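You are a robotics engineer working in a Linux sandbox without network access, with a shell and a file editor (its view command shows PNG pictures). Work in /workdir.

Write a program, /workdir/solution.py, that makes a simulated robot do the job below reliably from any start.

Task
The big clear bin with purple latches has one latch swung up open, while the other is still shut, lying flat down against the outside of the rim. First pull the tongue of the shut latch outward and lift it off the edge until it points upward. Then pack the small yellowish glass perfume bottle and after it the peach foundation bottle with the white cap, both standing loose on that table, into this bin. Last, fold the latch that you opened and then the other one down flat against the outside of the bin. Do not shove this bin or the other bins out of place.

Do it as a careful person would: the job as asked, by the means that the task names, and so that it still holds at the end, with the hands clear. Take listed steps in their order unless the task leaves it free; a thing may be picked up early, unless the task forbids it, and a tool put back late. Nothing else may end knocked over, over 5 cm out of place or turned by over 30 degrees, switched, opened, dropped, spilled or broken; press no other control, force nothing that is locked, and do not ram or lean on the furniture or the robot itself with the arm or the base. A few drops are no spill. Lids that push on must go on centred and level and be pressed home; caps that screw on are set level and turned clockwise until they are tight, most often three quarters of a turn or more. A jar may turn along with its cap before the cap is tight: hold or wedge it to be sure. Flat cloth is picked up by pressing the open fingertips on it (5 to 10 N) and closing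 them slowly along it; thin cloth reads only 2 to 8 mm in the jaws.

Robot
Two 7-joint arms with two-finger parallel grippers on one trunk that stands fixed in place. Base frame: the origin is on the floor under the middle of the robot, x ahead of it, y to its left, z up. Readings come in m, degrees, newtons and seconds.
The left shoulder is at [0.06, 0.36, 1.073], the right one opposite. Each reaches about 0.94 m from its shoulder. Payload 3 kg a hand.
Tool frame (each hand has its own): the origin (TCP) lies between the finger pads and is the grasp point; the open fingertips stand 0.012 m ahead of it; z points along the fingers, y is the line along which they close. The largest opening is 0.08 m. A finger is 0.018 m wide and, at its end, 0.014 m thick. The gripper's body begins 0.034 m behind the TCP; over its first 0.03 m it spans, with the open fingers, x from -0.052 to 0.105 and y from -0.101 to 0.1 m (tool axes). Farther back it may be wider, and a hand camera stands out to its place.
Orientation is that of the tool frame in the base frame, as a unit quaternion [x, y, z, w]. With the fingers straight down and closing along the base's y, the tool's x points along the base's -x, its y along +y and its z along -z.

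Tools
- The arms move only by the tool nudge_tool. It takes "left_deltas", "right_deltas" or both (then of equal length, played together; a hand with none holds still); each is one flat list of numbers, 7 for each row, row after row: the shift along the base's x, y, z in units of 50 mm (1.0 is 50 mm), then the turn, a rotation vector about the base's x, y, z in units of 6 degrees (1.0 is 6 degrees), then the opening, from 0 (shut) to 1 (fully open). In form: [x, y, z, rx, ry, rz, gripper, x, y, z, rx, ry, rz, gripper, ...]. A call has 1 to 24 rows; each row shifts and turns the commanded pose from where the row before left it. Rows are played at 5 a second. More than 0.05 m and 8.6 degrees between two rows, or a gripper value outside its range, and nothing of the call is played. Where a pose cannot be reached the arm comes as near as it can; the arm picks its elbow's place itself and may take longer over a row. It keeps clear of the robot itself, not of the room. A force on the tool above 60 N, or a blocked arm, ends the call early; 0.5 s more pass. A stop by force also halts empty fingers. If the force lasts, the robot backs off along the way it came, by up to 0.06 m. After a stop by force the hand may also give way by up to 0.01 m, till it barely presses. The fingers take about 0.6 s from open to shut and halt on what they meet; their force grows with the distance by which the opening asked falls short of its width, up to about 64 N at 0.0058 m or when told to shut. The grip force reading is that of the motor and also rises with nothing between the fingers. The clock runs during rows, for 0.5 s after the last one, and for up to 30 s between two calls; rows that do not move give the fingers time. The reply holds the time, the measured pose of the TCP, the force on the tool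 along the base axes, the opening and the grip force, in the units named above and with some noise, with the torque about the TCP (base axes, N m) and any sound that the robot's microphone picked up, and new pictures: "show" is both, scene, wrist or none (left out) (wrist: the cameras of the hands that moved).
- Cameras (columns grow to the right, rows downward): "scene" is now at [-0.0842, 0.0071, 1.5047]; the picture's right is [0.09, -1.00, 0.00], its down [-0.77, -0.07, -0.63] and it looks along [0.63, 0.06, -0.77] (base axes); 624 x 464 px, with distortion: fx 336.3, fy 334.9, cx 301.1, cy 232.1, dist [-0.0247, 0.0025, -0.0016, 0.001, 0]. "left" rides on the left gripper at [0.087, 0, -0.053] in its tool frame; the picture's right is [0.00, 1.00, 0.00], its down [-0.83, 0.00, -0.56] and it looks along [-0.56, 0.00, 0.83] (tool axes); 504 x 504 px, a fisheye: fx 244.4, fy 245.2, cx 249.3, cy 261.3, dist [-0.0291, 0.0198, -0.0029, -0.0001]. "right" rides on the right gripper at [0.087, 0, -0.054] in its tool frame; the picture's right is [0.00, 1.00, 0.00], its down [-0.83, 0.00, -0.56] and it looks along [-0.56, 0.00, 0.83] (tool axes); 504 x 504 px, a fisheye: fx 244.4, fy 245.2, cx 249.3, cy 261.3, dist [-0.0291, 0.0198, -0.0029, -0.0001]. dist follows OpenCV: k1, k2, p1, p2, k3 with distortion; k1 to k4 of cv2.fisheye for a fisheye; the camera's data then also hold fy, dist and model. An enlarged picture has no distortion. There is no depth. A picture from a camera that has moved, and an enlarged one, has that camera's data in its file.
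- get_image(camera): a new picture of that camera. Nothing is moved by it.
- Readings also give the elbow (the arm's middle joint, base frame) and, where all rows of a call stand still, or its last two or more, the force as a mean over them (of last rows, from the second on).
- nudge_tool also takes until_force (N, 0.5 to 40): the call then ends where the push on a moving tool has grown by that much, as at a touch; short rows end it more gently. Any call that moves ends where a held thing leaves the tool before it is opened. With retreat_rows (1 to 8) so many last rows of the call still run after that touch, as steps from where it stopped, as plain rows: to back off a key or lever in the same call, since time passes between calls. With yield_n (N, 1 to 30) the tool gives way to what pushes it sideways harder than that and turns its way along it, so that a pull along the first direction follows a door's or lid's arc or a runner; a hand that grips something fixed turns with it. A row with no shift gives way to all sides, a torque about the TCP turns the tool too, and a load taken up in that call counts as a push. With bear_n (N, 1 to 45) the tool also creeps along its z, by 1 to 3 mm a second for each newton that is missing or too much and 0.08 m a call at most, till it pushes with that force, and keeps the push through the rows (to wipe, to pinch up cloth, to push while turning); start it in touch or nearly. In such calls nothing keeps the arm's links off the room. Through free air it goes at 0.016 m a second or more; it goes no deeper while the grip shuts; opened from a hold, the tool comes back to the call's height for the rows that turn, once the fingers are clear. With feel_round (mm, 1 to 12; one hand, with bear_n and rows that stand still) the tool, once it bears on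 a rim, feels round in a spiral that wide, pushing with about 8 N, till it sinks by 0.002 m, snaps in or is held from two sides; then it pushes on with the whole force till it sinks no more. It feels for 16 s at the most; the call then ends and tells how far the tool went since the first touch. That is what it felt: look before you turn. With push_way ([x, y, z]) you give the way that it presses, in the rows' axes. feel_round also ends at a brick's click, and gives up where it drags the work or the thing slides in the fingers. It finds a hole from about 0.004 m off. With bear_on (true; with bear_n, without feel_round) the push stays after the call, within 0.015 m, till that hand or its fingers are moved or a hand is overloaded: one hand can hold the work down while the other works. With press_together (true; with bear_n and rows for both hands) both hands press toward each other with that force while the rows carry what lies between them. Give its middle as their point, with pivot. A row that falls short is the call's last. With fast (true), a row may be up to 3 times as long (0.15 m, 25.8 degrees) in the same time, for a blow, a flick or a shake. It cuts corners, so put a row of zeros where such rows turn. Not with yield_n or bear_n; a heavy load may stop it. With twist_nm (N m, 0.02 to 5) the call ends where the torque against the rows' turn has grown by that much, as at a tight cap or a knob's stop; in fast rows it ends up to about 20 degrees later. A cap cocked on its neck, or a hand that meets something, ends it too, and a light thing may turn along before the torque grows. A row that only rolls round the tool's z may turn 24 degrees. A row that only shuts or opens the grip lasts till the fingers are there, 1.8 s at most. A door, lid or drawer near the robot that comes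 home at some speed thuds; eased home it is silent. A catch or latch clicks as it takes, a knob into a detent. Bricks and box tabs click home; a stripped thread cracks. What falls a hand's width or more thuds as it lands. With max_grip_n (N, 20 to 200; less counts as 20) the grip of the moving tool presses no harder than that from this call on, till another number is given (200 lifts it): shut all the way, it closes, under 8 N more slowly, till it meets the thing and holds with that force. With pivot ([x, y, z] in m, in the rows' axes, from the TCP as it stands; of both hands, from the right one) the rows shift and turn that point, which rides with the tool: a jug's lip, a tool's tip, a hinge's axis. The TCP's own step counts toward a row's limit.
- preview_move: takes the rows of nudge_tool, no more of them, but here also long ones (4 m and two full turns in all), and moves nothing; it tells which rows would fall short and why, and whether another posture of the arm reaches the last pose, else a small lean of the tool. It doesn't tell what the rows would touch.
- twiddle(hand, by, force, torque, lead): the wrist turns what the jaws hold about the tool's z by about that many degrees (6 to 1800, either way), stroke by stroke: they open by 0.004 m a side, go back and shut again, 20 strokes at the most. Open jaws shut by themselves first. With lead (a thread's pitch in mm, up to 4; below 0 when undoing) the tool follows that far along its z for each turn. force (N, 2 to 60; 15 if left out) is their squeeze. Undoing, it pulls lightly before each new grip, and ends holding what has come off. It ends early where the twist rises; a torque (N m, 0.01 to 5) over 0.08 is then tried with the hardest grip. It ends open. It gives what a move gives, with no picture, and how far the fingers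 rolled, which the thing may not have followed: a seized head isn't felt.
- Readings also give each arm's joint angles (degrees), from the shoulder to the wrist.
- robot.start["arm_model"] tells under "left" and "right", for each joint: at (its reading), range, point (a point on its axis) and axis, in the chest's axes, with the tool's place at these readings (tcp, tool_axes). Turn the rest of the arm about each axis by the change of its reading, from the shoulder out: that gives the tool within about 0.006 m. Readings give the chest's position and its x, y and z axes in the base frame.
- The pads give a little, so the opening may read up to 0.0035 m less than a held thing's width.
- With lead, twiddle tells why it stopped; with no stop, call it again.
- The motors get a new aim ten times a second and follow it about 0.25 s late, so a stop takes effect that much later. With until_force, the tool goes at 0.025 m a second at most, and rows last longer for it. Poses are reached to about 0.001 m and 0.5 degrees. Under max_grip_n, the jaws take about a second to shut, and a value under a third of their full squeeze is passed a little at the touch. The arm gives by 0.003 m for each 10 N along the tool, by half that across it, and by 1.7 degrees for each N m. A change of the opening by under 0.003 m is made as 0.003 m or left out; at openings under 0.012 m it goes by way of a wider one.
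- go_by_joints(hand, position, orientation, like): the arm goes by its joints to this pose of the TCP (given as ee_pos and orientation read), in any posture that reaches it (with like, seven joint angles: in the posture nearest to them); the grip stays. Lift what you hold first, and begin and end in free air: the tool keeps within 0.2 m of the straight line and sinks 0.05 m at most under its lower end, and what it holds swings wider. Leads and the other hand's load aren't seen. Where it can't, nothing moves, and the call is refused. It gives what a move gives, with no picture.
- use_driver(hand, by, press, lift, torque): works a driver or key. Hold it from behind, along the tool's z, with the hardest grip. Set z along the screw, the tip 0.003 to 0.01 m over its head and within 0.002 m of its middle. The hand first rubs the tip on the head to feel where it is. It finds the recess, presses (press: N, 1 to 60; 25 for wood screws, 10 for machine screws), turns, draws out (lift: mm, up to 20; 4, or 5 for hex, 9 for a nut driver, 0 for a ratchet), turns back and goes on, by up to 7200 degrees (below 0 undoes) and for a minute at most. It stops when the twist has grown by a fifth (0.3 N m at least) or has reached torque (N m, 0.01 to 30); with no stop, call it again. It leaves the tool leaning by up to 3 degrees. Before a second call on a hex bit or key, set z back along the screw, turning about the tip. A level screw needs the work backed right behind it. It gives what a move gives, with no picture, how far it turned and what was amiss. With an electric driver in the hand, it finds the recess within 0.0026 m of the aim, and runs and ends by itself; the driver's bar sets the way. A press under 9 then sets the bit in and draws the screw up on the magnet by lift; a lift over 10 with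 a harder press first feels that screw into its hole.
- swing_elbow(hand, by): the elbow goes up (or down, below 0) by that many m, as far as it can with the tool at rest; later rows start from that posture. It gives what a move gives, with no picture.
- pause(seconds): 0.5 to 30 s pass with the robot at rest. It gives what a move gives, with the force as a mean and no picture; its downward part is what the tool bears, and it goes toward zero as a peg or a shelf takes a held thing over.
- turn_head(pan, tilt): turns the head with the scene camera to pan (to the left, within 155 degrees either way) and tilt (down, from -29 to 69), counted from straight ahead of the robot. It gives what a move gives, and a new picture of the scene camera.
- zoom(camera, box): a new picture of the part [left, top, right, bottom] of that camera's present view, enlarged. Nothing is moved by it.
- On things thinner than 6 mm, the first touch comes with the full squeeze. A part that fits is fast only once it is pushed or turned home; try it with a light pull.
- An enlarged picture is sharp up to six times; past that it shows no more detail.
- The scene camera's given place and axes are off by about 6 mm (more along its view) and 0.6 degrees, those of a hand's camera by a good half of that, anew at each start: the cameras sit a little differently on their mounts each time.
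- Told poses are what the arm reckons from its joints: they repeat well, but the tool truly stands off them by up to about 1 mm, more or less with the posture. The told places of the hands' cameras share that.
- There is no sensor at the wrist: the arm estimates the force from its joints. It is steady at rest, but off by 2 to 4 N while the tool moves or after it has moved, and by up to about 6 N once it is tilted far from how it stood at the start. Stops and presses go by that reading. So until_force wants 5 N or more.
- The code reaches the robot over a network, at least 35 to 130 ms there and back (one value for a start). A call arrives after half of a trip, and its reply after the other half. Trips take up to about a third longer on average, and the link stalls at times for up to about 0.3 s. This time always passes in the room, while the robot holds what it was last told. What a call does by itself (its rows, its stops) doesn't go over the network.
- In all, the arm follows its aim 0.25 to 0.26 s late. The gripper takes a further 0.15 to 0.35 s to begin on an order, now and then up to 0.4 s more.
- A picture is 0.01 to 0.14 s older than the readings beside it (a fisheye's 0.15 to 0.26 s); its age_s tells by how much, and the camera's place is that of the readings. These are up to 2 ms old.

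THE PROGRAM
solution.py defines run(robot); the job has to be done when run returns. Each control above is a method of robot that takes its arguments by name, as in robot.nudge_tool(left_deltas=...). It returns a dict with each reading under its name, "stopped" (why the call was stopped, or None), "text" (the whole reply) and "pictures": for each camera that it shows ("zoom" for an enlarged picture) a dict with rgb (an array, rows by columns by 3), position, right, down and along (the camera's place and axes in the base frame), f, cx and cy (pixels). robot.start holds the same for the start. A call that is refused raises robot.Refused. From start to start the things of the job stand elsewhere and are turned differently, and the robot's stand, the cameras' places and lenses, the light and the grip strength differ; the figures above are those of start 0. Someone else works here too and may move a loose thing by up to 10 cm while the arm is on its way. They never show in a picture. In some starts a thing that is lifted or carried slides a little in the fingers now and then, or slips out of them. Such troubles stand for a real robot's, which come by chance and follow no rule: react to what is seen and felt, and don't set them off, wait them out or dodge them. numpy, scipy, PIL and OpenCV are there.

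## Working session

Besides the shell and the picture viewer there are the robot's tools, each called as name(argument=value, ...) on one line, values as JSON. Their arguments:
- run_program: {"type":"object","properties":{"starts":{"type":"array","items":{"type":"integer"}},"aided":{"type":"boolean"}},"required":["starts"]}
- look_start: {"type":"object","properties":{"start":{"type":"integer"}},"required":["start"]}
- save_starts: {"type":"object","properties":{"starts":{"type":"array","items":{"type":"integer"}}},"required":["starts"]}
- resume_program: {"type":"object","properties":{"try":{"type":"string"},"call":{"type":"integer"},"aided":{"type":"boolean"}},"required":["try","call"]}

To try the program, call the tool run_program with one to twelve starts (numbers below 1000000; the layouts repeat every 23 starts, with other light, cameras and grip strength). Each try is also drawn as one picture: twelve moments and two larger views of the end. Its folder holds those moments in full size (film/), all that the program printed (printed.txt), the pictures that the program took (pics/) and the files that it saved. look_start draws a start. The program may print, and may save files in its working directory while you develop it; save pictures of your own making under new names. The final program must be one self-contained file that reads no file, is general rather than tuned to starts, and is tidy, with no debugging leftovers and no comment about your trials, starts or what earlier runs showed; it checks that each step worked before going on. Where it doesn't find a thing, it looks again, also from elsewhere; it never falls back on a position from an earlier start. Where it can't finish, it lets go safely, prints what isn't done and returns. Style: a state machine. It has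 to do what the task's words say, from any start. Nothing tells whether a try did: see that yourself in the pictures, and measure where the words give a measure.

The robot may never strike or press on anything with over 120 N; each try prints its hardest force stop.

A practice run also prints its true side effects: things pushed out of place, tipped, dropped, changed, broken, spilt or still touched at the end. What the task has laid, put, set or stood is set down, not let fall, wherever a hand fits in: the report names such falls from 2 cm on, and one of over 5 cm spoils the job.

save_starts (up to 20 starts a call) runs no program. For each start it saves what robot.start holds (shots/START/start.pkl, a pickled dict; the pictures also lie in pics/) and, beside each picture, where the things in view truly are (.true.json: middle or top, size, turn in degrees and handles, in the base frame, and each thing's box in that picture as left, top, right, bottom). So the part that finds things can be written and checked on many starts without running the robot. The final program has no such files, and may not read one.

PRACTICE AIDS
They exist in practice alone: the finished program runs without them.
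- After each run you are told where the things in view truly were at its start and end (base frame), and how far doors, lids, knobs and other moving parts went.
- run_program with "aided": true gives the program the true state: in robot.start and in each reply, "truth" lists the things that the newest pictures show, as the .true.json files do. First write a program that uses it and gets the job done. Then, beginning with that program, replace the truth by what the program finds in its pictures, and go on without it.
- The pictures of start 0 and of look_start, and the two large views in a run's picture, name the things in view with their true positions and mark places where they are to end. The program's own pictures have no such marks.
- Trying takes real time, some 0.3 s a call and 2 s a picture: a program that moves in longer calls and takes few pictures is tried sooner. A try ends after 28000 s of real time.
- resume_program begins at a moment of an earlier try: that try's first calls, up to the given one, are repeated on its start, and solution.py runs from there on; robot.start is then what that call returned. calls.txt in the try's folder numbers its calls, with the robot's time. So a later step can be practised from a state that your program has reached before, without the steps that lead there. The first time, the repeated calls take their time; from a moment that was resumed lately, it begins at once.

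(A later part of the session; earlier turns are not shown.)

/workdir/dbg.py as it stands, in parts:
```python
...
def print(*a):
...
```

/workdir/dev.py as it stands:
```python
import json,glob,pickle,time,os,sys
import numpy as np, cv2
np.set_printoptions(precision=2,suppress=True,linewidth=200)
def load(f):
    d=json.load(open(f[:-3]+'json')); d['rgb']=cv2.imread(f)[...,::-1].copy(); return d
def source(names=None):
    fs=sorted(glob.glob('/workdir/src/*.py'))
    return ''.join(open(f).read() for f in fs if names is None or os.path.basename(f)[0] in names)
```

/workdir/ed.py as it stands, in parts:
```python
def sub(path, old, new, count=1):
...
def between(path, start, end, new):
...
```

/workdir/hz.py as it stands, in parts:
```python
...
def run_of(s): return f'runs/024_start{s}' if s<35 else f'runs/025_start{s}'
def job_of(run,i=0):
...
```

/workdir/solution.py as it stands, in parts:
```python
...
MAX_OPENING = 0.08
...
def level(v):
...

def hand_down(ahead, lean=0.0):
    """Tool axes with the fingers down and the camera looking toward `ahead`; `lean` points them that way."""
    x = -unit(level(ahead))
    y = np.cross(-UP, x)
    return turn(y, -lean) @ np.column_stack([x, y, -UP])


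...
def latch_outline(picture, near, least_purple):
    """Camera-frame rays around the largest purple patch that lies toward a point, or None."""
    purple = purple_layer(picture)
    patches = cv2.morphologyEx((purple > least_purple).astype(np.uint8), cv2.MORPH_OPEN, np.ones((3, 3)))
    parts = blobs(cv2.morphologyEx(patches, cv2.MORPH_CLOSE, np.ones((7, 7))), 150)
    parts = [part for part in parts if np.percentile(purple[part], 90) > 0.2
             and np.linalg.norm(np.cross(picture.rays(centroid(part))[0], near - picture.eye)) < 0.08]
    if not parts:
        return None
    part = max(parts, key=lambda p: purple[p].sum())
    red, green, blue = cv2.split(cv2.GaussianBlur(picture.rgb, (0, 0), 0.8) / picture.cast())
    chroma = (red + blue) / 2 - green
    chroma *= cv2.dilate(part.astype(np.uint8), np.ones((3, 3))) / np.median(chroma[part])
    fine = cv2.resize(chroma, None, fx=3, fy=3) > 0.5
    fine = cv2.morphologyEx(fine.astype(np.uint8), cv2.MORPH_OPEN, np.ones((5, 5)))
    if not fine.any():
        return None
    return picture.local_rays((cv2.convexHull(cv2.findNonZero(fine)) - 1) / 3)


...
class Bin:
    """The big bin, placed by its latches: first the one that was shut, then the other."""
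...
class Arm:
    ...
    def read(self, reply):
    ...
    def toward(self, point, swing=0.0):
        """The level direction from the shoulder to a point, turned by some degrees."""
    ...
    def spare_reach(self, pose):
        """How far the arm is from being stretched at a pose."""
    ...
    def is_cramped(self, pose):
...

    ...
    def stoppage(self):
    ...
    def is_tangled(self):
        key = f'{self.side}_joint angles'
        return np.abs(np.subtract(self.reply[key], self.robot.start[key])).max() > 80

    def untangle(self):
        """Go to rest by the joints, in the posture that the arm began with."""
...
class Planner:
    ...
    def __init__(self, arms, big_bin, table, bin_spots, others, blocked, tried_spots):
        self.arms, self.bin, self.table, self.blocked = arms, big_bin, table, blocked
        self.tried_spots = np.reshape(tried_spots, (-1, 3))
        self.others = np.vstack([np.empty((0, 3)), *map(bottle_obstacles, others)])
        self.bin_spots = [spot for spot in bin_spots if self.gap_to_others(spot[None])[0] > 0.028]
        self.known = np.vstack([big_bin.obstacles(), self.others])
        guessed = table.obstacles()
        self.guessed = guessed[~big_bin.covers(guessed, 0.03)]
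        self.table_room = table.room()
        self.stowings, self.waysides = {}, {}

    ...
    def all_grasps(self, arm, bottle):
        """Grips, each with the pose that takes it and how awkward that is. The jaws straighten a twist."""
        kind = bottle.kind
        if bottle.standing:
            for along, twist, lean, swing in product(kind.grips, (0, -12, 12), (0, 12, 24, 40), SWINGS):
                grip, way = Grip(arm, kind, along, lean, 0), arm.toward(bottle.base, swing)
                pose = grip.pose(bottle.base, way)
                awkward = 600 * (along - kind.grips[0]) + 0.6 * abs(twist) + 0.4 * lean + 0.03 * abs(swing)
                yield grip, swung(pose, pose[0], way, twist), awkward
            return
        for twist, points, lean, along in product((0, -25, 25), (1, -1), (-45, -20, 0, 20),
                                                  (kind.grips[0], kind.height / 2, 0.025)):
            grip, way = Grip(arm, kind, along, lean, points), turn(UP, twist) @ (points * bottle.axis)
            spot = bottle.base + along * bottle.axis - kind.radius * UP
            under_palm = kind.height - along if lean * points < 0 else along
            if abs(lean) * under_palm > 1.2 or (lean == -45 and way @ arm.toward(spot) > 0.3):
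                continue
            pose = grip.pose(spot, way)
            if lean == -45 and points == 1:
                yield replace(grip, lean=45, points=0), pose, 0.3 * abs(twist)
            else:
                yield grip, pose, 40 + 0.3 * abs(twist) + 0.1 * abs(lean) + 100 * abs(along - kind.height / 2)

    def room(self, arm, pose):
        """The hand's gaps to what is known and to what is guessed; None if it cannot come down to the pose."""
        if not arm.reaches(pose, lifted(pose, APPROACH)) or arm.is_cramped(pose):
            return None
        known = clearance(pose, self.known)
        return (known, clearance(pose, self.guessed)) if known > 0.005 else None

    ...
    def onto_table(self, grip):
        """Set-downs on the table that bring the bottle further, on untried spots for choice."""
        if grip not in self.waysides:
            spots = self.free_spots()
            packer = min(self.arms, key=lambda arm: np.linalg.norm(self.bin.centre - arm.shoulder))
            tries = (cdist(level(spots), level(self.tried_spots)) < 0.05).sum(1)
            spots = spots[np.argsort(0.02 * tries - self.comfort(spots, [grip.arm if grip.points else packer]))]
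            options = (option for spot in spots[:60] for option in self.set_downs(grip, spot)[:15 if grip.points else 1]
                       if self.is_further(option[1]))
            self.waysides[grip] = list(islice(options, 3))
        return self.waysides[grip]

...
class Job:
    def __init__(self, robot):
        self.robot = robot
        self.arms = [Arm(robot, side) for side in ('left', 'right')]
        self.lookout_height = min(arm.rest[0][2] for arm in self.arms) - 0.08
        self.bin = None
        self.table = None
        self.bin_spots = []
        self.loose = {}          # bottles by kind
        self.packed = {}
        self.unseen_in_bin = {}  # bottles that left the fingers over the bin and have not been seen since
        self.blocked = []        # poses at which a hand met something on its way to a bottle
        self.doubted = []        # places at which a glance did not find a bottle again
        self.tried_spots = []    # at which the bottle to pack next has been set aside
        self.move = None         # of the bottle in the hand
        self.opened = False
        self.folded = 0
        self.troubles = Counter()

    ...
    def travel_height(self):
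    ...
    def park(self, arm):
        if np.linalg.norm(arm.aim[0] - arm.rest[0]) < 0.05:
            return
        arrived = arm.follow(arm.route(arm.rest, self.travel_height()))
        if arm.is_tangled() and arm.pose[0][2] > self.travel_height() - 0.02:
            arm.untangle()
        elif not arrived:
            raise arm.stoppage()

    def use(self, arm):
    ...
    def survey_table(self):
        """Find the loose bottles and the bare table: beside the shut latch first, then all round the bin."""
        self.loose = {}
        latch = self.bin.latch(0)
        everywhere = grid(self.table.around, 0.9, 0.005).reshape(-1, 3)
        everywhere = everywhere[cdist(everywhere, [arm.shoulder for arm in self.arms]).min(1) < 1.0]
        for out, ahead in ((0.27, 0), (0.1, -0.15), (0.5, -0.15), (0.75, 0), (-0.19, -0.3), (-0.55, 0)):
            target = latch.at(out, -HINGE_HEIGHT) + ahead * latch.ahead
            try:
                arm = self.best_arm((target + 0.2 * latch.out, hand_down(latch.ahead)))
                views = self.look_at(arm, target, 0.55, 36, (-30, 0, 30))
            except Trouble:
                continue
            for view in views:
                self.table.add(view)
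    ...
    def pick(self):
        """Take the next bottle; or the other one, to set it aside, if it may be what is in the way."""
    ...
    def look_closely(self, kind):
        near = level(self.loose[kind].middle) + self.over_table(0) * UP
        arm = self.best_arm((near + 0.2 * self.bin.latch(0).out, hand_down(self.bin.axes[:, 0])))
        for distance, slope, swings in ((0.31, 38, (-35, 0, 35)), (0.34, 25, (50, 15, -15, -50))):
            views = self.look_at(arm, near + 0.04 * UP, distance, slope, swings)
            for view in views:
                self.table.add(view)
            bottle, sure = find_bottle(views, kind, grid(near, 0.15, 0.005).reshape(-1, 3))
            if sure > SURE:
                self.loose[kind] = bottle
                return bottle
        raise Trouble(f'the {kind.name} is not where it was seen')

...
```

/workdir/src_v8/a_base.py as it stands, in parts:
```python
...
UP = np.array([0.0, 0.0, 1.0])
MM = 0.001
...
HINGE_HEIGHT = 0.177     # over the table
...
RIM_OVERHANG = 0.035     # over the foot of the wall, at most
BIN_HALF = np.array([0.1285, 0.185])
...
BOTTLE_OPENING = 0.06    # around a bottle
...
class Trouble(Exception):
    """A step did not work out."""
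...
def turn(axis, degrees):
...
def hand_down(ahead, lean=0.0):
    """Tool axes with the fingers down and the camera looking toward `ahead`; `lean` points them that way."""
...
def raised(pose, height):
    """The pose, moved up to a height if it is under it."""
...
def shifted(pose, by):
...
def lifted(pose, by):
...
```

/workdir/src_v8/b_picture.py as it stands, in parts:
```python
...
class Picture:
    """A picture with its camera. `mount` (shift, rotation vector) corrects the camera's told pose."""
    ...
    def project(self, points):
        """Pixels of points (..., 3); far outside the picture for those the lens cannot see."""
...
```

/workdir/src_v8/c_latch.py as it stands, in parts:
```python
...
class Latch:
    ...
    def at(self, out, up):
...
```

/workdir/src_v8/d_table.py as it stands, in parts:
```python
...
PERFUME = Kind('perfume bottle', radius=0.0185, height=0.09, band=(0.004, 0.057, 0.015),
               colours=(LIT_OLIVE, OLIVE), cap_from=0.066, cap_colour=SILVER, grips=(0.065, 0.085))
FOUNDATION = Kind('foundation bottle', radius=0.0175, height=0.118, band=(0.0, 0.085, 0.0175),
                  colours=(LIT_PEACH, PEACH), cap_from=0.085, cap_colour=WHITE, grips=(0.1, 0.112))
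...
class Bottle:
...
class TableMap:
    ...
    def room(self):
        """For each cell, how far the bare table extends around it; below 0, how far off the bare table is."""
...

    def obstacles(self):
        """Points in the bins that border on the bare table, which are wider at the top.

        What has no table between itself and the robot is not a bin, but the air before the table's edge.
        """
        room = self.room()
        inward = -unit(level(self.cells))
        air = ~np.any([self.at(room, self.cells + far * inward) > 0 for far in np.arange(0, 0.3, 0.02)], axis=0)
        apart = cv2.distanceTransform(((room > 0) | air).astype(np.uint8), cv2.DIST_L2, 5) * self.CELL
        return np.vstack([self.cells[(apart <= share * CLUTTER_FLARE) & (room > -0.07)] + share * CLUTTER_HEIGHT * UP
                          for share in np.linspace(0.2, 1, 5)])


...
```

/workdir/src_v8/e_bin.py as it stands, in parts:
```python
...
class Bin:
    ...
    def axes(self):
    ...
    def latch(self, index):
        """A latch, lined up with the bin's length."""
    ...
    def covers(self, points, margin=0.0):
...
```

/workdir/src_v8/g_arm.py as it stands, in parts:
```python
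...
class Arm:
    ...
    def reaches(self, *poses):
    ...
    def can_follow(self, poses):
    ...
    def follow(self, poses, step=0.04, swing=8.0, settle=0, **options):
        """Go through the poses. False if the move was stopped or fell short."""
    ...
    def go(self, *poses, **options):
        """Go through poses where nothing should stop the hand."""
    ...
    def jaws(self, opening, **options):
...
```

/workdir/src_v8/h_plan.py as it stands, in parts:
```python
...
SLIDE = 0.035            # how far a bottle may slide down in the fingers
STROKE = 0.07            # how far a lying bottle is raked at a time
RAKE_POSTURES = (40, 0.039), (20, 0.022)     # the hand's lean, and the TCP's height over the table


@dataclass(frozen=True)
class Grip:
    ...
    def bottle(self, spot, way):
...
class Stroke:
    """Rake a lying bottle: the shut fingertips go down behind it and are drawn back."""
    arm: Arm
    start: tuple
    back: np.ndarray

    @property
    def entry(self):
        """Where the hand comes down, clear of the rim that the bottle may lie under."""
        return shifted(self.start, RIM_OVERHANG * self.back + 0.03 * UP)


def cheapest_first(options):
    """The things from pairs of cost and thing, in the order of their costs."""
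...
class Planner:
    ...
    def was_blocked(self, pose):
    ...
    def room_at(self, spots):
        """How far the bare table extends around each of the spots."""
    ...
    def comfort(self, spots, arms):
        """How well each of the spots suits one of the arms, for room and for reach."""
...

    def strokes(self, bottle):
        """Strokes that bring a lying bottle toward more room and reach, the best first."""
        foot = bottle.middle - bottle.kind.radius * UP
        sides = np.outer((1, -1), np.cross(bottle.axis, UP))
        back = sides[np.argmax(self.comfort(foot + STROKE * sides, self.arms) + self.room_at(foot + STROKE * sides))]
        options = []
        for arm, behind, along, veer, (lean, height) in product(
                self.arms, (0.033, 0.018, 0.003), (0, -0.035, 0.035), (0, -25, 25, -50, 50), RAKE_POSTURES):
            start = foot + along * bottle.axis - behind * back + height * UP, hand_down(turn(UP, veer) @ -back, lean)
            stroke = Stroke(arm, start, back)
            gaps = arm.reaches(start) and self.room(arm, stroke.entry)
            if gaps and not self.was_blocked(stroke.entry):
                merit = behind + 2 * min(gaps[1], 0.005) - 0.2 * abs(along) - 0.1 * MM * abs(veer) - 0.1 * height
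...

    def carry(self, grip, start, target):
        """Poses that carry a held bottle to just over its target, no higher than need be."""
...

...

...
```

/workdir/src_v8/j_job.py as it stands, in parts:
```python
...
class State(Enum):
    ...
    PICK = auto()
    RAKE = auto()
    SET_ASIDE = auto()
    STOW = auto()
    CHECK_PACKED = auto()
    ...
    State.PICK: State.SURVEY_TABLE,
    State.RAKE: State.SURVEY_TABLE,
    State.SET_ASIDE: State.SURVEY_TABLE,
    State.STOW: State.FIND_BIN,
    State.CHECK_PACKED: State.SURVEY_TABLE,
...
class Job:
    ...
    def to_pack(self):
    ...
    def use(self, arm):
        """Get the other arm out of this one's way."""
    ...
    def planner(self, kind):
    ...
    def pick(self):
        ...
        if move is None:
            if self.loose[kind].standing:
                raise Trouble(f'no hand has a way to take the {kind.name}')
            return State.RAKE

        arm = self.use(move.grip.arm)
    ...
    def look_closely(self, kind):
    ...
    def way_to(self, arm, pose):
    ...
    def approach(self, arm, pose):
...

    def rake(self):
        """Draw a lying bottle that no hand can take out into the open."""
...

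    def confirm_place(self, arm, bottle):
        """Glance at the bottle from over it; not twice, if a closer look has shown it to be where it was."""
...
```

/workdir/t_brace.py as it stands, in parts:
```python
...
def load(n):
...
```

View /workdir/v/a.png

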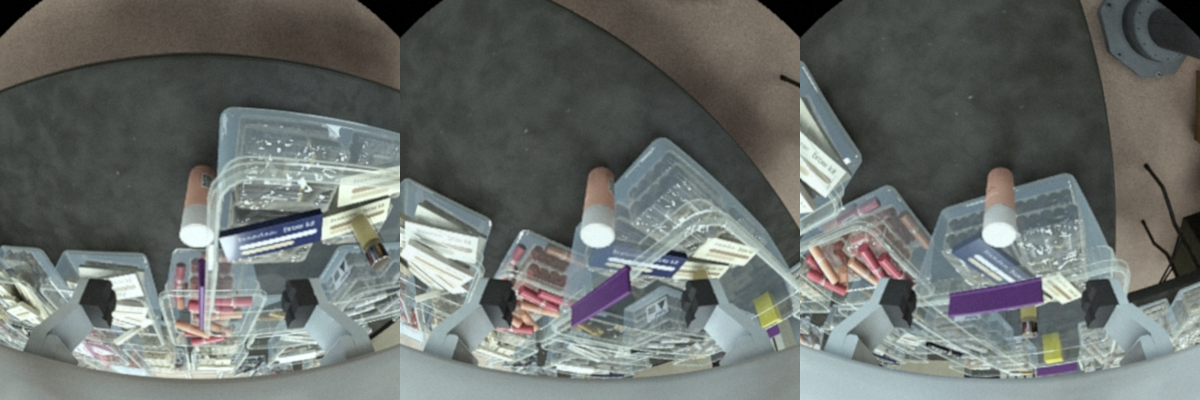

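```bash
cd /workdir && export OMP_NUM_THREADS=1 && python3 - <<'E'
from ed import *
sub('e', '''    def obstacles(self):
        """Points on the walls''', '''    def outward(self, point):
        """The way out from the wall nearest to a point."""
        local = (point - self.centre) @ self.axes[:, :2]
        wall = np.argmax(np.abs(local) - BIN_HALF)
        return np.sign(local[wall]) * self.axes[:, wall]

    def obstacles(self):
        """Points on the walls''')
sub('h', "# how far a lying bottle is raked at a time", "# how far a bottle is drawn over the table at a time")
sub('h', '''# the hand's lean, and the TCP's height over the table
''', '''# the hand's lean, and the TCP's height over the table
PULL_POSTURE = 50, 0.025                     # the hand's lean, and the TCP's depth under the bottle's top
''')
sub('h', '''    """Rake a lying bottle: the shut fingertips go down behind it and are drawn back."""''',
 '''    """Draw a bottle over the table: a lying one with the shut fingertips behind it, a standing one in the jaws."""''')
sub('h', "clear of the rim that the bottle may lie under", "clear of the rim that the bottle may be under")
between('h', '    def strokes(self, bottle):', '    def carry(self', '''    def rakings(self, bottle):
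        """Strokes that bring a lying bottle toward more room and reach, each with how awkward it is."""
        foot = bottle.middle - bottle.kind.radius * UP
        sides = np.outer((1, -1), np.cross(bottle.axis, UP))
        back = sides[np.argmax(self.comfort(foot + STROKE * sides, self.arms) + self.room_at(foot + STROKE * sides))]
        for arm, behind, along, veer, (lean, height) in product(
                self.arms, (0.033, 0.018, 0.003), (0, -0.035, 0.035), (0, -25, 25, -50, 50), RAKE_POSTURES):
            start = foot + along * bottle.axis - behind * back + height * UP, hand_down(turn(UP, veer) @ -back, lean)
            yield Stroke(arm, start, back), 200 * abs(along) + 0.1 * abs(veer) + 100 * height - 1000 * behind

    def pulls(self, bottle):
        """Strokes that bring a standing bottle away from the bin's wall, each with how awkward it is."""
        if not self.bin.covers(bottle.base, RIM_OVERHANG):
            return
        lean, depth = PULL_POSTURE
        back = self.bin.outward(bottle.base)
        place = bottle.base + (bottle.kind.height - depth) * UP + 0.004 * back
        for arm, veer in product(self.arms, (0, -7, 7, -14, 14)):
            yield Stroke(arm, (place, hand_down(turn(UP, veer) @ -back, lean)), back), abs(veer)

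    def strokes(self, bottle):
        """The strokes that there is room for, the best first."""
        options = []
        for stroke, awkward in self.pulls(bottle) if bottle.standing else self.rakings(bottle):
            gaps = stroke.arm.reaches(stroke.start) and self.room(stroke.arm, stroke.entry)
            if gaps and not self.was_blocked(stroke.entry):
                options.append((awkward * MM - 2 * min(gaps[1], 0.005), stroke))
        return cheapest_first(options)

''')
sub('j', '''    RAKE = auto()
''', '''    RAKE = auto()
    PULL_OUT = auto()
''')
sub('j', '''    State.RAKE: State.SURVEY_TABLE,
''', '''    State.RAKE: State.SURVEY_TABLE,
    State.PULL_OUT: State.SURVEY_TABLE,
''')
sub('j', '''            if self.loose[kind].standing:
                raise Trouble(f'no hand has a way to take the {kind.name}')
            return State.RAKE
''', '''            return State.PULL_OUT if self.loose[kind].standing else State.RAKE
''')
between('j', '    def rake(self):', '    def confirm_place', '''    def begin_stroke(self, opening):
        """Choose a stroke for the next bottle, and bring the hand to its entry."""
        kind = self.to_pack()[0]
        for stroke in self.planner(kind).strokes(self.loose[kind])[:30]:
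            arm, end = self.use(stroke.arm), shifted(stroke.start, STROKE * stroke.back)
            if arm.can_follow([*self.way_to(arm, stroke.entry), stroke.start, end]):
                arm.opening = opening
                self.approach(arm, stroke.entry)
                return stroke, arm
        raise Trouble(f'no hand gets at the {kind.name}')

    def end_stroke(self, stroke):
        stroke.arm.go(lifted(stroke.arm.aim, 0.04), step=0.015)
        before = self.loose[self.to_pack()[0]]
        if np.linalg.norm(self.look_closely(before.kind).middle - before.middle) < 0.003:
            self.blocked.append(stroke.entry)
            raise Trouble(f'the {before.kind.name} does not come along')
        return State.PICK

    def rake(self):
        """Draw a lying bottle that no hand can take out into the open."""
        stroke, arm = self.begin_stroke(0.0)
        arm.follow([raised(stroke.start, stroke.entry[0][2])], step=0.004, until_force=6)
        if not arm.follow([lifted(arm.aim, stroke.start[0][2] - arm.aim[0][2])], step=0.003, until_force=5):
            arm.follow([lifted(arm.aim, -0.002)])
        arm.follow([shifted(arm.aim, STROKE * stroke.back)], step=0.004, until_force=25)
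        return self.end_stroke(stroke)

    def pull_out(self):
        """Slide a bottle that stands under the bin's rim out into the open."""
        stroke, arm = self.begin_stroke(BOTTLE_OPENING)
        arm.follow([stroke.start], step=0.004, settle=2, until_force=7)
        arm.jaws(0, max_grip_n=20)
        arm.follow([shifted(arm.aim, STROKE * stroke.back)], step=0.004, until_force=15)
        arm.jaws(arm.width + 0.008)
        arm.jaws(BOTTLE_OPENING)
        return self.end_stroke(stroke)

''')
E
python3 - <<'E'
from t_mc import *
for s in range(23,46):
    j=job_of(run_of(s),1 if s<35 and s!=28 else 0); j.loose={}; L=j.bin.latch(0); out=''
    for k in (PERFUME,FOUNDATION):
        P=j.planner(k)
        for a in np.arange(-0.12,0.13,0.03):
            b=Bottle(k,L.at(0.001,-HINGE_HEIGHT)+a*L.ahead,UP); S=P.strokes(b)
            out+=(S[0].arm.side[0] if P.room(S[0].arm,S[0].entry)[1]>0 else '?') if S else '-'
        out+=' '
    print(s-23,np.round(L.hinge[:2],2),out,end=' | ' if s%2 else '\n')
E
```

```text
0 [ 0.7  -0.12] rrrrrrr?? rrrrrrr??  | 1 [0.72 0.07] llrrrrr-- llrrrrr-- 
2 [ 0.5  -0.43] -----rrr? ------rrr  | 3 [0.72 0.1 ] ???rrr?-- llllrr?-- 
4 [0.7  0.11] lllrrrr-- lllrrrr--  | 5 [0.73 0.13] lllrrr--- lllrrr--- 
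6 [0.7  0.04] lllrrr??? lllrrr???  | 7 [0.69 0.17] lllllll-- lllllll-- 
8 [0.71 0.12] lrrrrr--- lrrrrr---  | 9 [0.68 0.11] lllllrr?? llllllr?? 
10 [0.64 0.02] lllrrrrr? lllrrrrr?  | 11 [0.71 0.03] llrrrr??? llrrrr??? 
12 [ 0.76 -0.  ] rrrrrr??- rrrrrr??-  | 13 [0.69 0.1 ] llllrrr?- llllrr??- 
14 [0.71 0.07] lllrrrr?- lllrrrr?-  | 15 [0.65 0.01] llllrrrrr llllrrrrr 
16 [0.69 0.13] lllllr?-- lllllr?--  | 17 [0.73 0.08] lllrrr?-- lllrrr?-- 
18 [0.72 0.1 ] lllrrr?-- lllrrr?--  | 19 [0.64 0.07] llllllrrr llllllrrr 
20 [ 0.69 -0.04] lrrrrrrrr lrrrrrrrr  | 21 [0.63 0.11] llllllll? llllllll? 
22 [0.6  0.08] llllllllr llllllllr  | 
```

save_starts(starts=[740846])

```text
shots/740846: start.pkl, pics/000_scene.true.json, pics/000_right.true.json, pics/000_left.true.json
```

```bash
cd /workdir && export OMP_NUM_THREADS=1 && python3 - <<'E'
from ed import *
sub('h', ''' or arm.is_cramped(pose):
            return None''', ''':
            return None''')
sub('h', '''            if abs(lean) * under_palm > 1.2 or (lean == -45 and way @ arm.toward(spot) > 0.3):
                continue
            pose = grip.pose(spot, way)
''', '''            pose = grip.pose(spot, way)
            if abs(lean) * under_palm > 1.2 or (lean == -45 and (way @ arm.toward(spot) > 0.3 or arm.is_cramped(pose))):
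                continue
''')
sub('g', '''        """Whether the hand leans so far, so near the shoulder, that the elbow must give way to the side."""
        return self.spare_reach(pose) > self.MOST_FOLDED and pose[1][2, 2] > -0.8''', '''        """Whether the wrist comes so near the shoulder that the elbow may have to give way to the side."""
        return self.spare_reach(pose) > self.MOST_FOLDED''')
E
cat > standwall.py <<'E'

# ---- development: stand each bottle against the bin's wall first
MOST_STATES = 200
def _harness():
    def next_step(self):
        self.opened = True
        return State.FIND_CARTONS if self.to_pack() else State.DONE
    ns = Job.next_step
    Job.next_step = lambda self: State.DONE if not self.to_pack() else ns(self)
    stage = Counter(); cm = Job.choose_move; pick = Job.pick
    Job.choose_move = lambda self, b, pack: cm(self, b, pack and stage[b.kind] > 1)
    def pick_(self):
        k = self.to_pack()[0]; L = self.bin.latch(0); stage[k] += 1
        if stage[k] == 2 and self.loose[k].standing:
            b = self.look_closely(k); rng = np.random.default_rng(int(self.arms[0].reply['t'] * 1e3))
            ax = hand_down(-L.out, 50); h = (k.height - 0.025) * UP; a = (b.base + h + 0.004 * L.out, ax)
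            for _ in range(20):
                along = rng.uniform(-0.1, 0.04); arm = self.arms[rng.integers(2)]
                z = (L.at(0.003, -HINGE_HEIGHT) + along * L.ahead + h + 0.001 * UP, ax); e = shifted(a, 0.035 * L.out + 0.03 * UP); m = shifted(z, 0.05 * L.out + 0.003 * UP)
                if arm.reaches(a, z, e) and self.use(arm).can_follow([*self.way_to(arm, e), a, m, z]): break
            else: return pick(self)
            arm.opening = 0.06; self.approach(arm, e); arm.follow([a], step=0.005); arm.jaws(0, max_grip_n=25)
            arm.follow([lifted(a, 0.003), m], step=0.008); arm.follow([z], step=0.003, until_force=5); arm.jaws(0.045); arm.jaws(0.06)
            arm.follow([shifted(arm.aim, 0.05 * L.out + 0.04 * UP)], step=0.01); print('    STOOD at', round(along, 3))
        return pick(self)
    Job.pick = pick_
_harness()
E
cat > resume2.py <<'E'

def _resume():
    init = Job.__init__
    def init_(self, robot):
        s = pickle.load(open(f'/workdir/shots/{FROM}/start.pkl', 'rb'))
        now = dict(robot.start); robot.start.update(s); init(self, robot)
        for arm in self.arms: arm.read(now); arm.aim = arm.pose; arm.opening = min(arm.width, MAX_OPENING)
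        self.opened = True
    Job.__init__ = init_
_resume()
E
cat src/*.py dbg.py resume2.py > solution.py; echo "FROM=740846" >> solution.py
```

```text
(no output)
```

resume_program(try="058_start740846", call=288, aided=true)

```text
start 740846: the program ran to its end; ended at 1719 s after 1402 calls; force stops 0; side effects: none; picture: runs/060_start740846/film.png
truly, at the start (base frame, m): purple bin latch middle [0.693, 0.134, 0.909], turned to 0.0 degrees (shut 0.0, open 180.0); slim perfume bottle middle [0.61, -0.303, 0.786], turned 156.0 degrees; brow kit bin middle [0.682, 0.322, 0.831], turned 3.0 degrees; peach foundation bottle middle [0.562, -0.211, 0.8], turned 1.0 degrees; purple bin latch middle [0.671, 0.509, 0.926], turned to 180.0 degrees (shut 0.0, open 180.0); cream brow kit middle [0.638, 0.384, 0.787], turned 111.0 degrees; mascara bag middle [0.634, 0.235, 0.799], turned 90.0 degrees; mascara bag middle [0.623, 0.401, 0.763], turned 94.0 degrees; navy brow kit middle [0.719, 0.229, 0.823], turned 111.0 degrees; cream brow kit middle [0.709, 0.377, 0.787], turned 115.0 degrees; mascara bag middle [0.633, 0.236, 0.763], turned 93.0 degrees; mascara bag middle [0.741, 0.24, 0.799], turned 94.0 degrees
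truly, at the end (base frame, m): purple bin latch middle [0.694, 0.137, 0.926], turned to 180.0 degrees (shut 0.0, open 180.0); slim perfume bottle middle [0.704, 0.381, 0.838], turned 178.0 degrees; brow kit bin middle [0.682, 0.324, 0.831], turned 4.0 degrees; peach foundation bottle middle [0.686, 0.135, 0.801], turned 33.0 degrees; purple bin latch middle [0.67, 0.512, 0.926], turned to 180.0 degrees (shut 0.0, open 180.0); wand concealer bag middle [0.472, 0.798, 0.898], turned -21.0 degrees; wand concealer bag middle [0.312, 0.77, 0.835], turned 167.0 degrees; wand concealer bag middle [0.348, 0.873, 0.891], turned 2.0 degrees; wand concealer bag middle [0.436, 0.776, 0.842], turned 3.0 degrees
truly, parts that move: purple bin latch turns from 0 (shut) to 180 (open) degrees: 0 at the start, 0 to 0 on the way, 0 at the end; purple bin latch turns from 0 (shut) to 180 (open) degrees: 180 at the start, 180 to 180 on the way, 180 at the end; purple bin latch turns from 0 (shut) to 180 (open) degrees: 0 at the start, 0 to 0.2 on the way, 0.2 at the end; purple bin latch turns from 0 (shut) to 180 (open) degrees: 180 at the start, 180 to 180 on the way, 180 at the end; purple bin latch turns from 0 (shut) to 180 (open) degrees: 180 at the start, 180 to 180 on the way, 180 at the end; purple bin latch turns from 0 (shut) to 180 (open) degrees: 19.9 at the start, 15.6 to 124.2 on the way, 124.2 at the end; purple bin latch turns from 0 (shut) to 180 (open) degrees: 180 at the start, 180 to 180 on the way, 180 at the end; purple bin latch turns from 0 (shut) to 180 (open) degrees: 180 at the start, 180 to 180 on the way, 180 at the end
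PICK: the perfume bottle is not where it was seen
PICK: the perfume bottle is not where it was seen
PICK: the perfume bottle is not where it was seen
PICK: the perfume bottle is not where it was seen
PICK: the perfume bottle is not where it was seen
PICK: the perfume bottle is not where it was seen
PICK: the perfume bottle is not where it was seen
PICK: the perfume bottle is not where it was seen
PICK: the perfume bottle is not where it was seen
PICK: the perfume bottle is not where it was seen
PICK: the perfume bottle is not where it was seen
PICK: the perfume bottle is not where it was seen
PICK: the perfume bottle is not where it was seen
PICK: the perfume bottle is not where it was seen
PICK: the perfume bottle is not where it was seen
Not done: pack the perfume bottle; pack the foundation bottle; fold the latch that was shut; fold the other latch.
```

```bash
cd /workdir && grep -v cannot runs/060_start740846/trace.txt | sed -n 5,30p | cut -c1-130; python3 - <<'E'
from hz import *
L=pickle.load(open('runs/060_start740846/log.pkl','rb'))
ims=[]
for e in L:
    if e[1].startswith('perf') and e[6]>0.33:
        for d,m,png in e[2]:
            d=dict(d); d['rgb']=cv2.imdecode(png,1); P=Picture(d,m); px=P.project((e[5][0]+0.03*e[5][1])[None])
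            px=np.array(px[0] if isinstance(px,tuple) else px).reshape(-1)[:2].astype(int)
            im=cv2.copyMakeBorder(d['rgb'],50,50,50,50,0)[px[1]:px[1]+100,px[0]:px[0]+100,::-1]
            ims.append(cv2.circle(cv2.resize(im,(300,300),interpolation=cv2.INTER_CUBIC),(150,150),40,(0,0,255),1))
        break
cv2.imwrite('v/a.png',np.hstack(ims))
E
```

```text
   latch 6 [0.694 0.137 0.919] 181.6 [(([-0.1, -0.5,  0.7]), 180.0)]
== find_cartons t=466
    elbow [-0.1309, -0.5621, 1.244] [-0.1279, -0.431, 1.3301] [7.1, -49.4, -34.9, 129.4, -26.1, 93.6, -19.2] None
   cartons [([0.705, 0.381, 0.796]), ([0.634, 0.386, 0.796]), ([0.62 , 0.423, 0.796]), ([0.688, 0.417, 0.796])]
== survey_table t=486
   find perf 3 (0, ([0.674, 0.838, 0.76 ])) 0.17 [([-30., 457., -78.])]
   find foun 3 (1, ([0.24 , 0.623, 0.8  ])) 0.08 [([-446.,  488.,   -1.])]
   find perf 3 (0, ([0.78 , 0.364, 0.76 ])) 0.19 [([ 76., -17., -78.])]
   find foun 3 (1, ([0.184, 0.62 , 0.8  ])) 0.04 [([-502.,  485.,   -1.])]
   find perf 3 (1, ([0.741, 0.808, 0.786])) 0.08 [([ 37., 427., -52.])]
   find foun 3 (0, ([0.229, 0.658, 0.759])) 0.15 [([-457.,  523.,  -42.])]
   find perf 3 (0, ([0.747, 0.768, 0.76 ])) 0.20 [([ 43., 387., -78.])]
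   find foun 3 (1, ([0.864, 0.813, 0.8  ])) 0.02 [([178., 678.,  -1.])]
   find perf 2 (0, ([0.685, 0.802, 0.76 ])) 0.39 [([-19., 421., -78.])]
   find foun 2 (1, ([0.676, 0.134, 0.8  ])) 0.18 [([-10.,  -1.,  -1.])]
   find foun 3 (1, ([0.685, 0.136, 0.8  ])) 0.43 [([-1.,  1., -1.])]
== pick t=550
   find perf 3 (1, ([0.738, 0.788, 0.786])) 0.09 [([ 34., 407., -52.])]
   find perf 4 (1, ([0.736, 0.787, 0.786])) 0.10 [([ 32., 406., -52.])]
PICK: the perfume bottle is not where it was seen
== survey_table t=581
   find perf 3 (0, ([0.673, 0.838, 0.76 ])) 0.20 [([-31., 457., -78.])]
   find foun 3 (0, ([0.705, 0.105, 0.759])) 0.37 [([ 19., -30., -42.])]
   find perf 3 (0, ([0.78 , 0.358, 0.76 ])) 0.16 [([ 76., -23., -78.])]
   find perf 3 (1, ([0.751, 0.79 , 0.786])) 0.10 [([ 47., 409., -52.])]
   find perf 3 (0, ([0.745, 0.767, 0.76 ])) 0.22 [([ 41., 386., -78.])]
```

View /workdir/v/a.png

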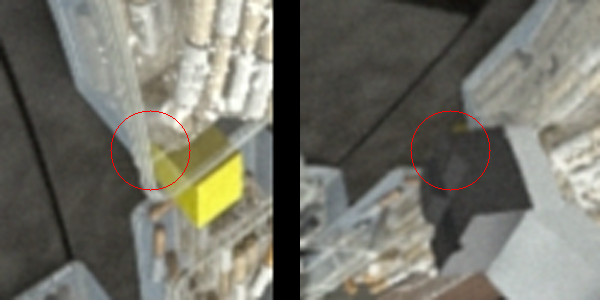

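```bash
cd /workdir && grep -c go_by_joints runs/058_*/calls.txt | sed 's/.*start//; s/.calls.txt//' | tr '\n' ' '; python3 - <<'E'
from ed import *
sub('j', '''        self.tried_spots = []    #''', '''        self.misses = []         # places at which a close look did not find the bottle to pack next
        self.tried_spots = []    #''')
sub('j', '# at which the bottle to pack next has been set aside', '# at which that bottle has been set aside')
sub('j', '''        self.tried_spots = []
        return''', '''        self.misses, self.tried_spots = [], []
        return''')
sub('j', '''        raise Trouble(f'the {kind.name} is not where it was seen')''', '''        self.misses.append(near)
        raise Trouble(f'the {kind.name} is not where it was seen')''')
sub('j', '''        for out, ahead in ((0.27, 0)''', '''        everywhere = everywhere[count_near(everywhere, self.misses, 0.08) < 2]
        for out, ahead in ((0.27, 0)''')
sub('a', '''def hand_down(''', '''def count_near(points, others, radius):
    """For each of the points: how many of the others lie within a radius of it, seen from above."""
    return (cdist(level(points), level(np.reshape(others, (-1, 3)))) < radius).sum(1)


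def hand_down(''')
sub('h', '''self.tried_spots = np.reshape(tried_spots, (-1, 3))''', '''self.tried_spots = tried_spots''')
sub('h', '''(cdist(level(spots), level(self.tried_spots)) < 0.05).sum(1)''', '''count_near(spots, self.tried_spots, 0.05)''')
sub('/workdir/resume2.py', '''    Job.__init__ = init_
''', '''        self.packed[PERFUME] = Bottle(PERFUME, np.array([0.704, 0.381, 0.793]), UP)
    Job.__init__ = init_
    mb = Job.measure_bin
    Job.measure_bin = lambda self, g: Bin(sorted(mb(self, g).latches, key=lambda l: l.hinge[1]))
''')
E
cat src/*.py dbg.py resume2.py > solution.py; echo "FROM=740846" >> solution.py
```

```text
196434:0 242281:0 314101:1 320423:0 381476:0 385492:1 403928:0 463626:1 514239:1 740846:8 863943:1 944491:0 
```

resume_program(try="058_start740846", call=288, aided=true)

```text
start 740846: the program ran to its end; ended at 1016 s after 432 calls; force stops 0; side effects: none; picture: runs/061_start740846/film.png
truly, at the start (base frame, m): purple bin latch middle [0.693, 0.134, 0.909], turned to 0.0 degrees (shut 0.0, open 180.0); slim perfume bottle middle [0.61, -0.303, 0.786], turned 156.0 degrees; brow kit bin middle [0.682, 0.322, 0.831], turned 3.0 degrees; peach foundation bottle middle [0.562, -0.211, 0.8], turned 1.0 degrees; purple bin latch middle [0.671, 0.509, 0.926], turned to 180.0 degrees (shut 0.0, open 180.0); cream brow kit middle [0.638, 0.384, 0.787], turned 111.0 degrees; mascara bag middle [0.634, 0.235, 0.799], turned 90.0 degrees; mascara bag middle [0.623, 0.401, 0.763], turned 94.0 degrees; navy brow kit middle [0.719, 0.229, 0.823], turned 111.0 degrees; cream brow kit middle [0.709, 0.377, 0.787], turned 115.0 degrees; mascara bag middle [0.633, 0.236, 0.763], turned 93.0 degrees; mascara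 bag middle [0.741, 0.24, 0.799], turned 94.0 degrees
truly, at the end (base frame, m): purple bin latch middle [0.694, 0.135, 0.909], turned to 0.0 degrees (shut 0.0, open 180.0); slim perfume bottle middle [0.704, 0.379, 0.838], turned 178.0 degrees; brow kit bin middle [0.682, 0.323, 0.831], turned 4.0 degrees; peach foundation bottle middle [0.635, 0.386, 0.852], turned 168.0 degrees; purple bin latch middle [0.67, 0.51, 0.909], turned to 0.0 degrees (shut 0.0, open 180.0); wand concealer bag middle [0.472, 0.798, 0.898], turned -21.0 degrees; wand concealer bag middle [0.312, 0.77, 0.835], turned 167.0 degrees; wand concealer bag middle [0.348, 0.873, 0.891], turned 2.0 degrees; wand concealer bag middle [0.436, 0.776, 0.842], turned 3.0 degrees
truly, parts that move: purple bin latch turns from 0 (shut) to 180 (open) degrees: 0 at the start, 0 to 0 on the way, 0 at the end; purple bin latch turns from 0 (shut) to 180 (open) degrees: 180 at the start, 180 to 180 on the way, 180 at the end; purple bin latch turns from 0 (shut) to 180 (open) degrees: 180 at the start, 0 to 180 on the way, 0 at the end; purple bin latch turns from 0 (shut) to 180 (open) degrees: 180 at the start, 11.3 to 180 on the way, 11.3 at the end; purple bin latch turns from 0 (shut) to 180 (open) degrees: 12.5 at the start, 12.5 to 12.5 on the way, 12.5 at the end; purple bin latch turns from 0 (shut) to 180 (open) degrees: 10.5 at the start, -0 to 10.5 on the way, 0 at the end; purple bin latch turns from 0 (shut) to 180 (open) degrees: 180 at the start, 180 to 180 on the way, 180 at the end; purple bin latch turns from 0 (shut) to 180 (open) degrees: 180 at the start, 16.7 to 180 on the way, 16.7 at the end
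STOW: the foundation bottle is not in the fingers
Done.
```

```bash
cd /workdir && sed -n '/== pull_out/,/== stow/p' runs/061_start740846/trace.txt | cut -c1-140 | head -16; grep elbow runs/06[01]_start740846/trace.txt | cut -c36-170 | head -5; for s in 314101 385492 514239 863943; do grep -n go_by runs/058_start$s/calls.txt | cut -d: -f2; done; python3 - <<'E'
import pickle,glob,numpy as np
J={'left':[],'right':[]}
for f in glob.glob('/workdir/shots/*/start.pkl'):
    s=pickle.load(open(f,'rb'))
    for k in J: J[k].append(s[k+'_joint angles'])
for k in J: print(k,np.min(J[k],0),np.max(J[k],0))
E
```

```text
== pull_out t=512
    cannot left [0.691 0.06  0.834] [np.float64(0.274), np.float64(0.295), np.float64(0.044), np.float64(0.029), np.float64(0.048), np.float
    right True [0.69  0.095 0.864] to [0.688 0.095 0.864] lean 50 w 60.1 [ 0.2 -0.1  3.8] tq 0.33 g 0 None 
    right True [0.688 0.129 0.834] to [0.686 0.13  0.834] lean 50 w 60.1 [ 0.4 -1.   3.2] tq 0.22 g 0 None 
    right True [0.688 0.129 0.834] to [0.686 0.13  0.834] lean 50 w 36.0 [ 0.5 -1.   3.2] tq 0.23 g 18 None 
   find foun 3 (1, ([0.69 , 0.067, 0.8  ])) 0.82 [([-0., -1., -0.])]
== pick t=558
   find foun 3 (1, ([0.69 , 0.067, 0.8  ])) 0.85 [([-0., -1., -0.])]
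    left True [0.69  0.068 0.891] to [0.69  0.067 0.891] lean 0 w 59.8 [-0.5 -0.3  0. ] tq 0.25 g 0 None 
   find foun 1 (1, ([0.692, 0.066, 0.8  ])) 0.85 [([ 2., -2., -0.])]
    left True [0.69  0.068 0.842] to [0.69  0.067 0.841] lean 0 w 59.8 [-0.8 -0.9  0. ] tq 0.30 g 0 None 
    left True [0.69  0.068 0.842] to [0.69  0.067 0.841] lean 0 w 36.0 [-0.7 -0.5  2.1] tq 0.25 g 37 None 
== stow t=593
elbow [-0.1309, -0.5621, 1.244] [-0.1279, -0.431, 1.3301] [7.1, -49.4, -34.9, 129.4, -26.1, 93.6, -19.2] None
elbow [-0.1289, -0.5621, 1.246] [-0.1279, -0.432, 1.3301] [7.2, -49.3, -35.1, 129.4, -25.9, 93.6, -19.2] None
elbow [0.1049, 0.1899, 1.3479] [-0.103, 0.371, 1.3561] [-8.9, -42.7, -26.2, 130.3, -17.6, 89.3, -28.5] None
338 465.5 s go_by_joints
370 501.9 s go_by_joints
186 226.4 s go_by_joints
248 319.5 s go_by_joints
left [-16.2 -46.2  -5.6  68.4  -4.1  68.  -18.1] [ 40.9  18.9   9.5 143.2   3.6  92.7  45.8]
right [-29.1 -52.2  -5.7  77.1  -4.4  69.9 -30.9] [ 35.1  21.6  10.2 146.2   3.3  92.8  40. ]
```

```bash
cd /workdir && python3 - <<'E'
from ed import *
sub('g', '''        key = f'{self.side}_joint angles'
        return np.abs(np.subtract(self.reply[key], self.robot.start[key])).max() > 80
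''', '''        """Whether the shoulder, the upper arm or the forearm has rolled by over a quarter turn."""
        return np.abs(self.reply[f'{self.side}_joint angles'][:5:2]).max() > 90
''')
sub('j', '''        if arm.is_tangled() and arm.pose[0][2] > self.travel_height() - 0.02:
            arm.untangle()
        elif not arrived:
            raise arm.stoppage()
''', '''        if not arrived and arm.pose[0][2] < self.travel_height() - 0.02:
            raise arm.stoppage()
        if not arrived or arm.is_tangled():
            arm.untangle()
''')
E
cat src/*.py dbg.py standwall.py > solution.py
```

```text
(no output)
```

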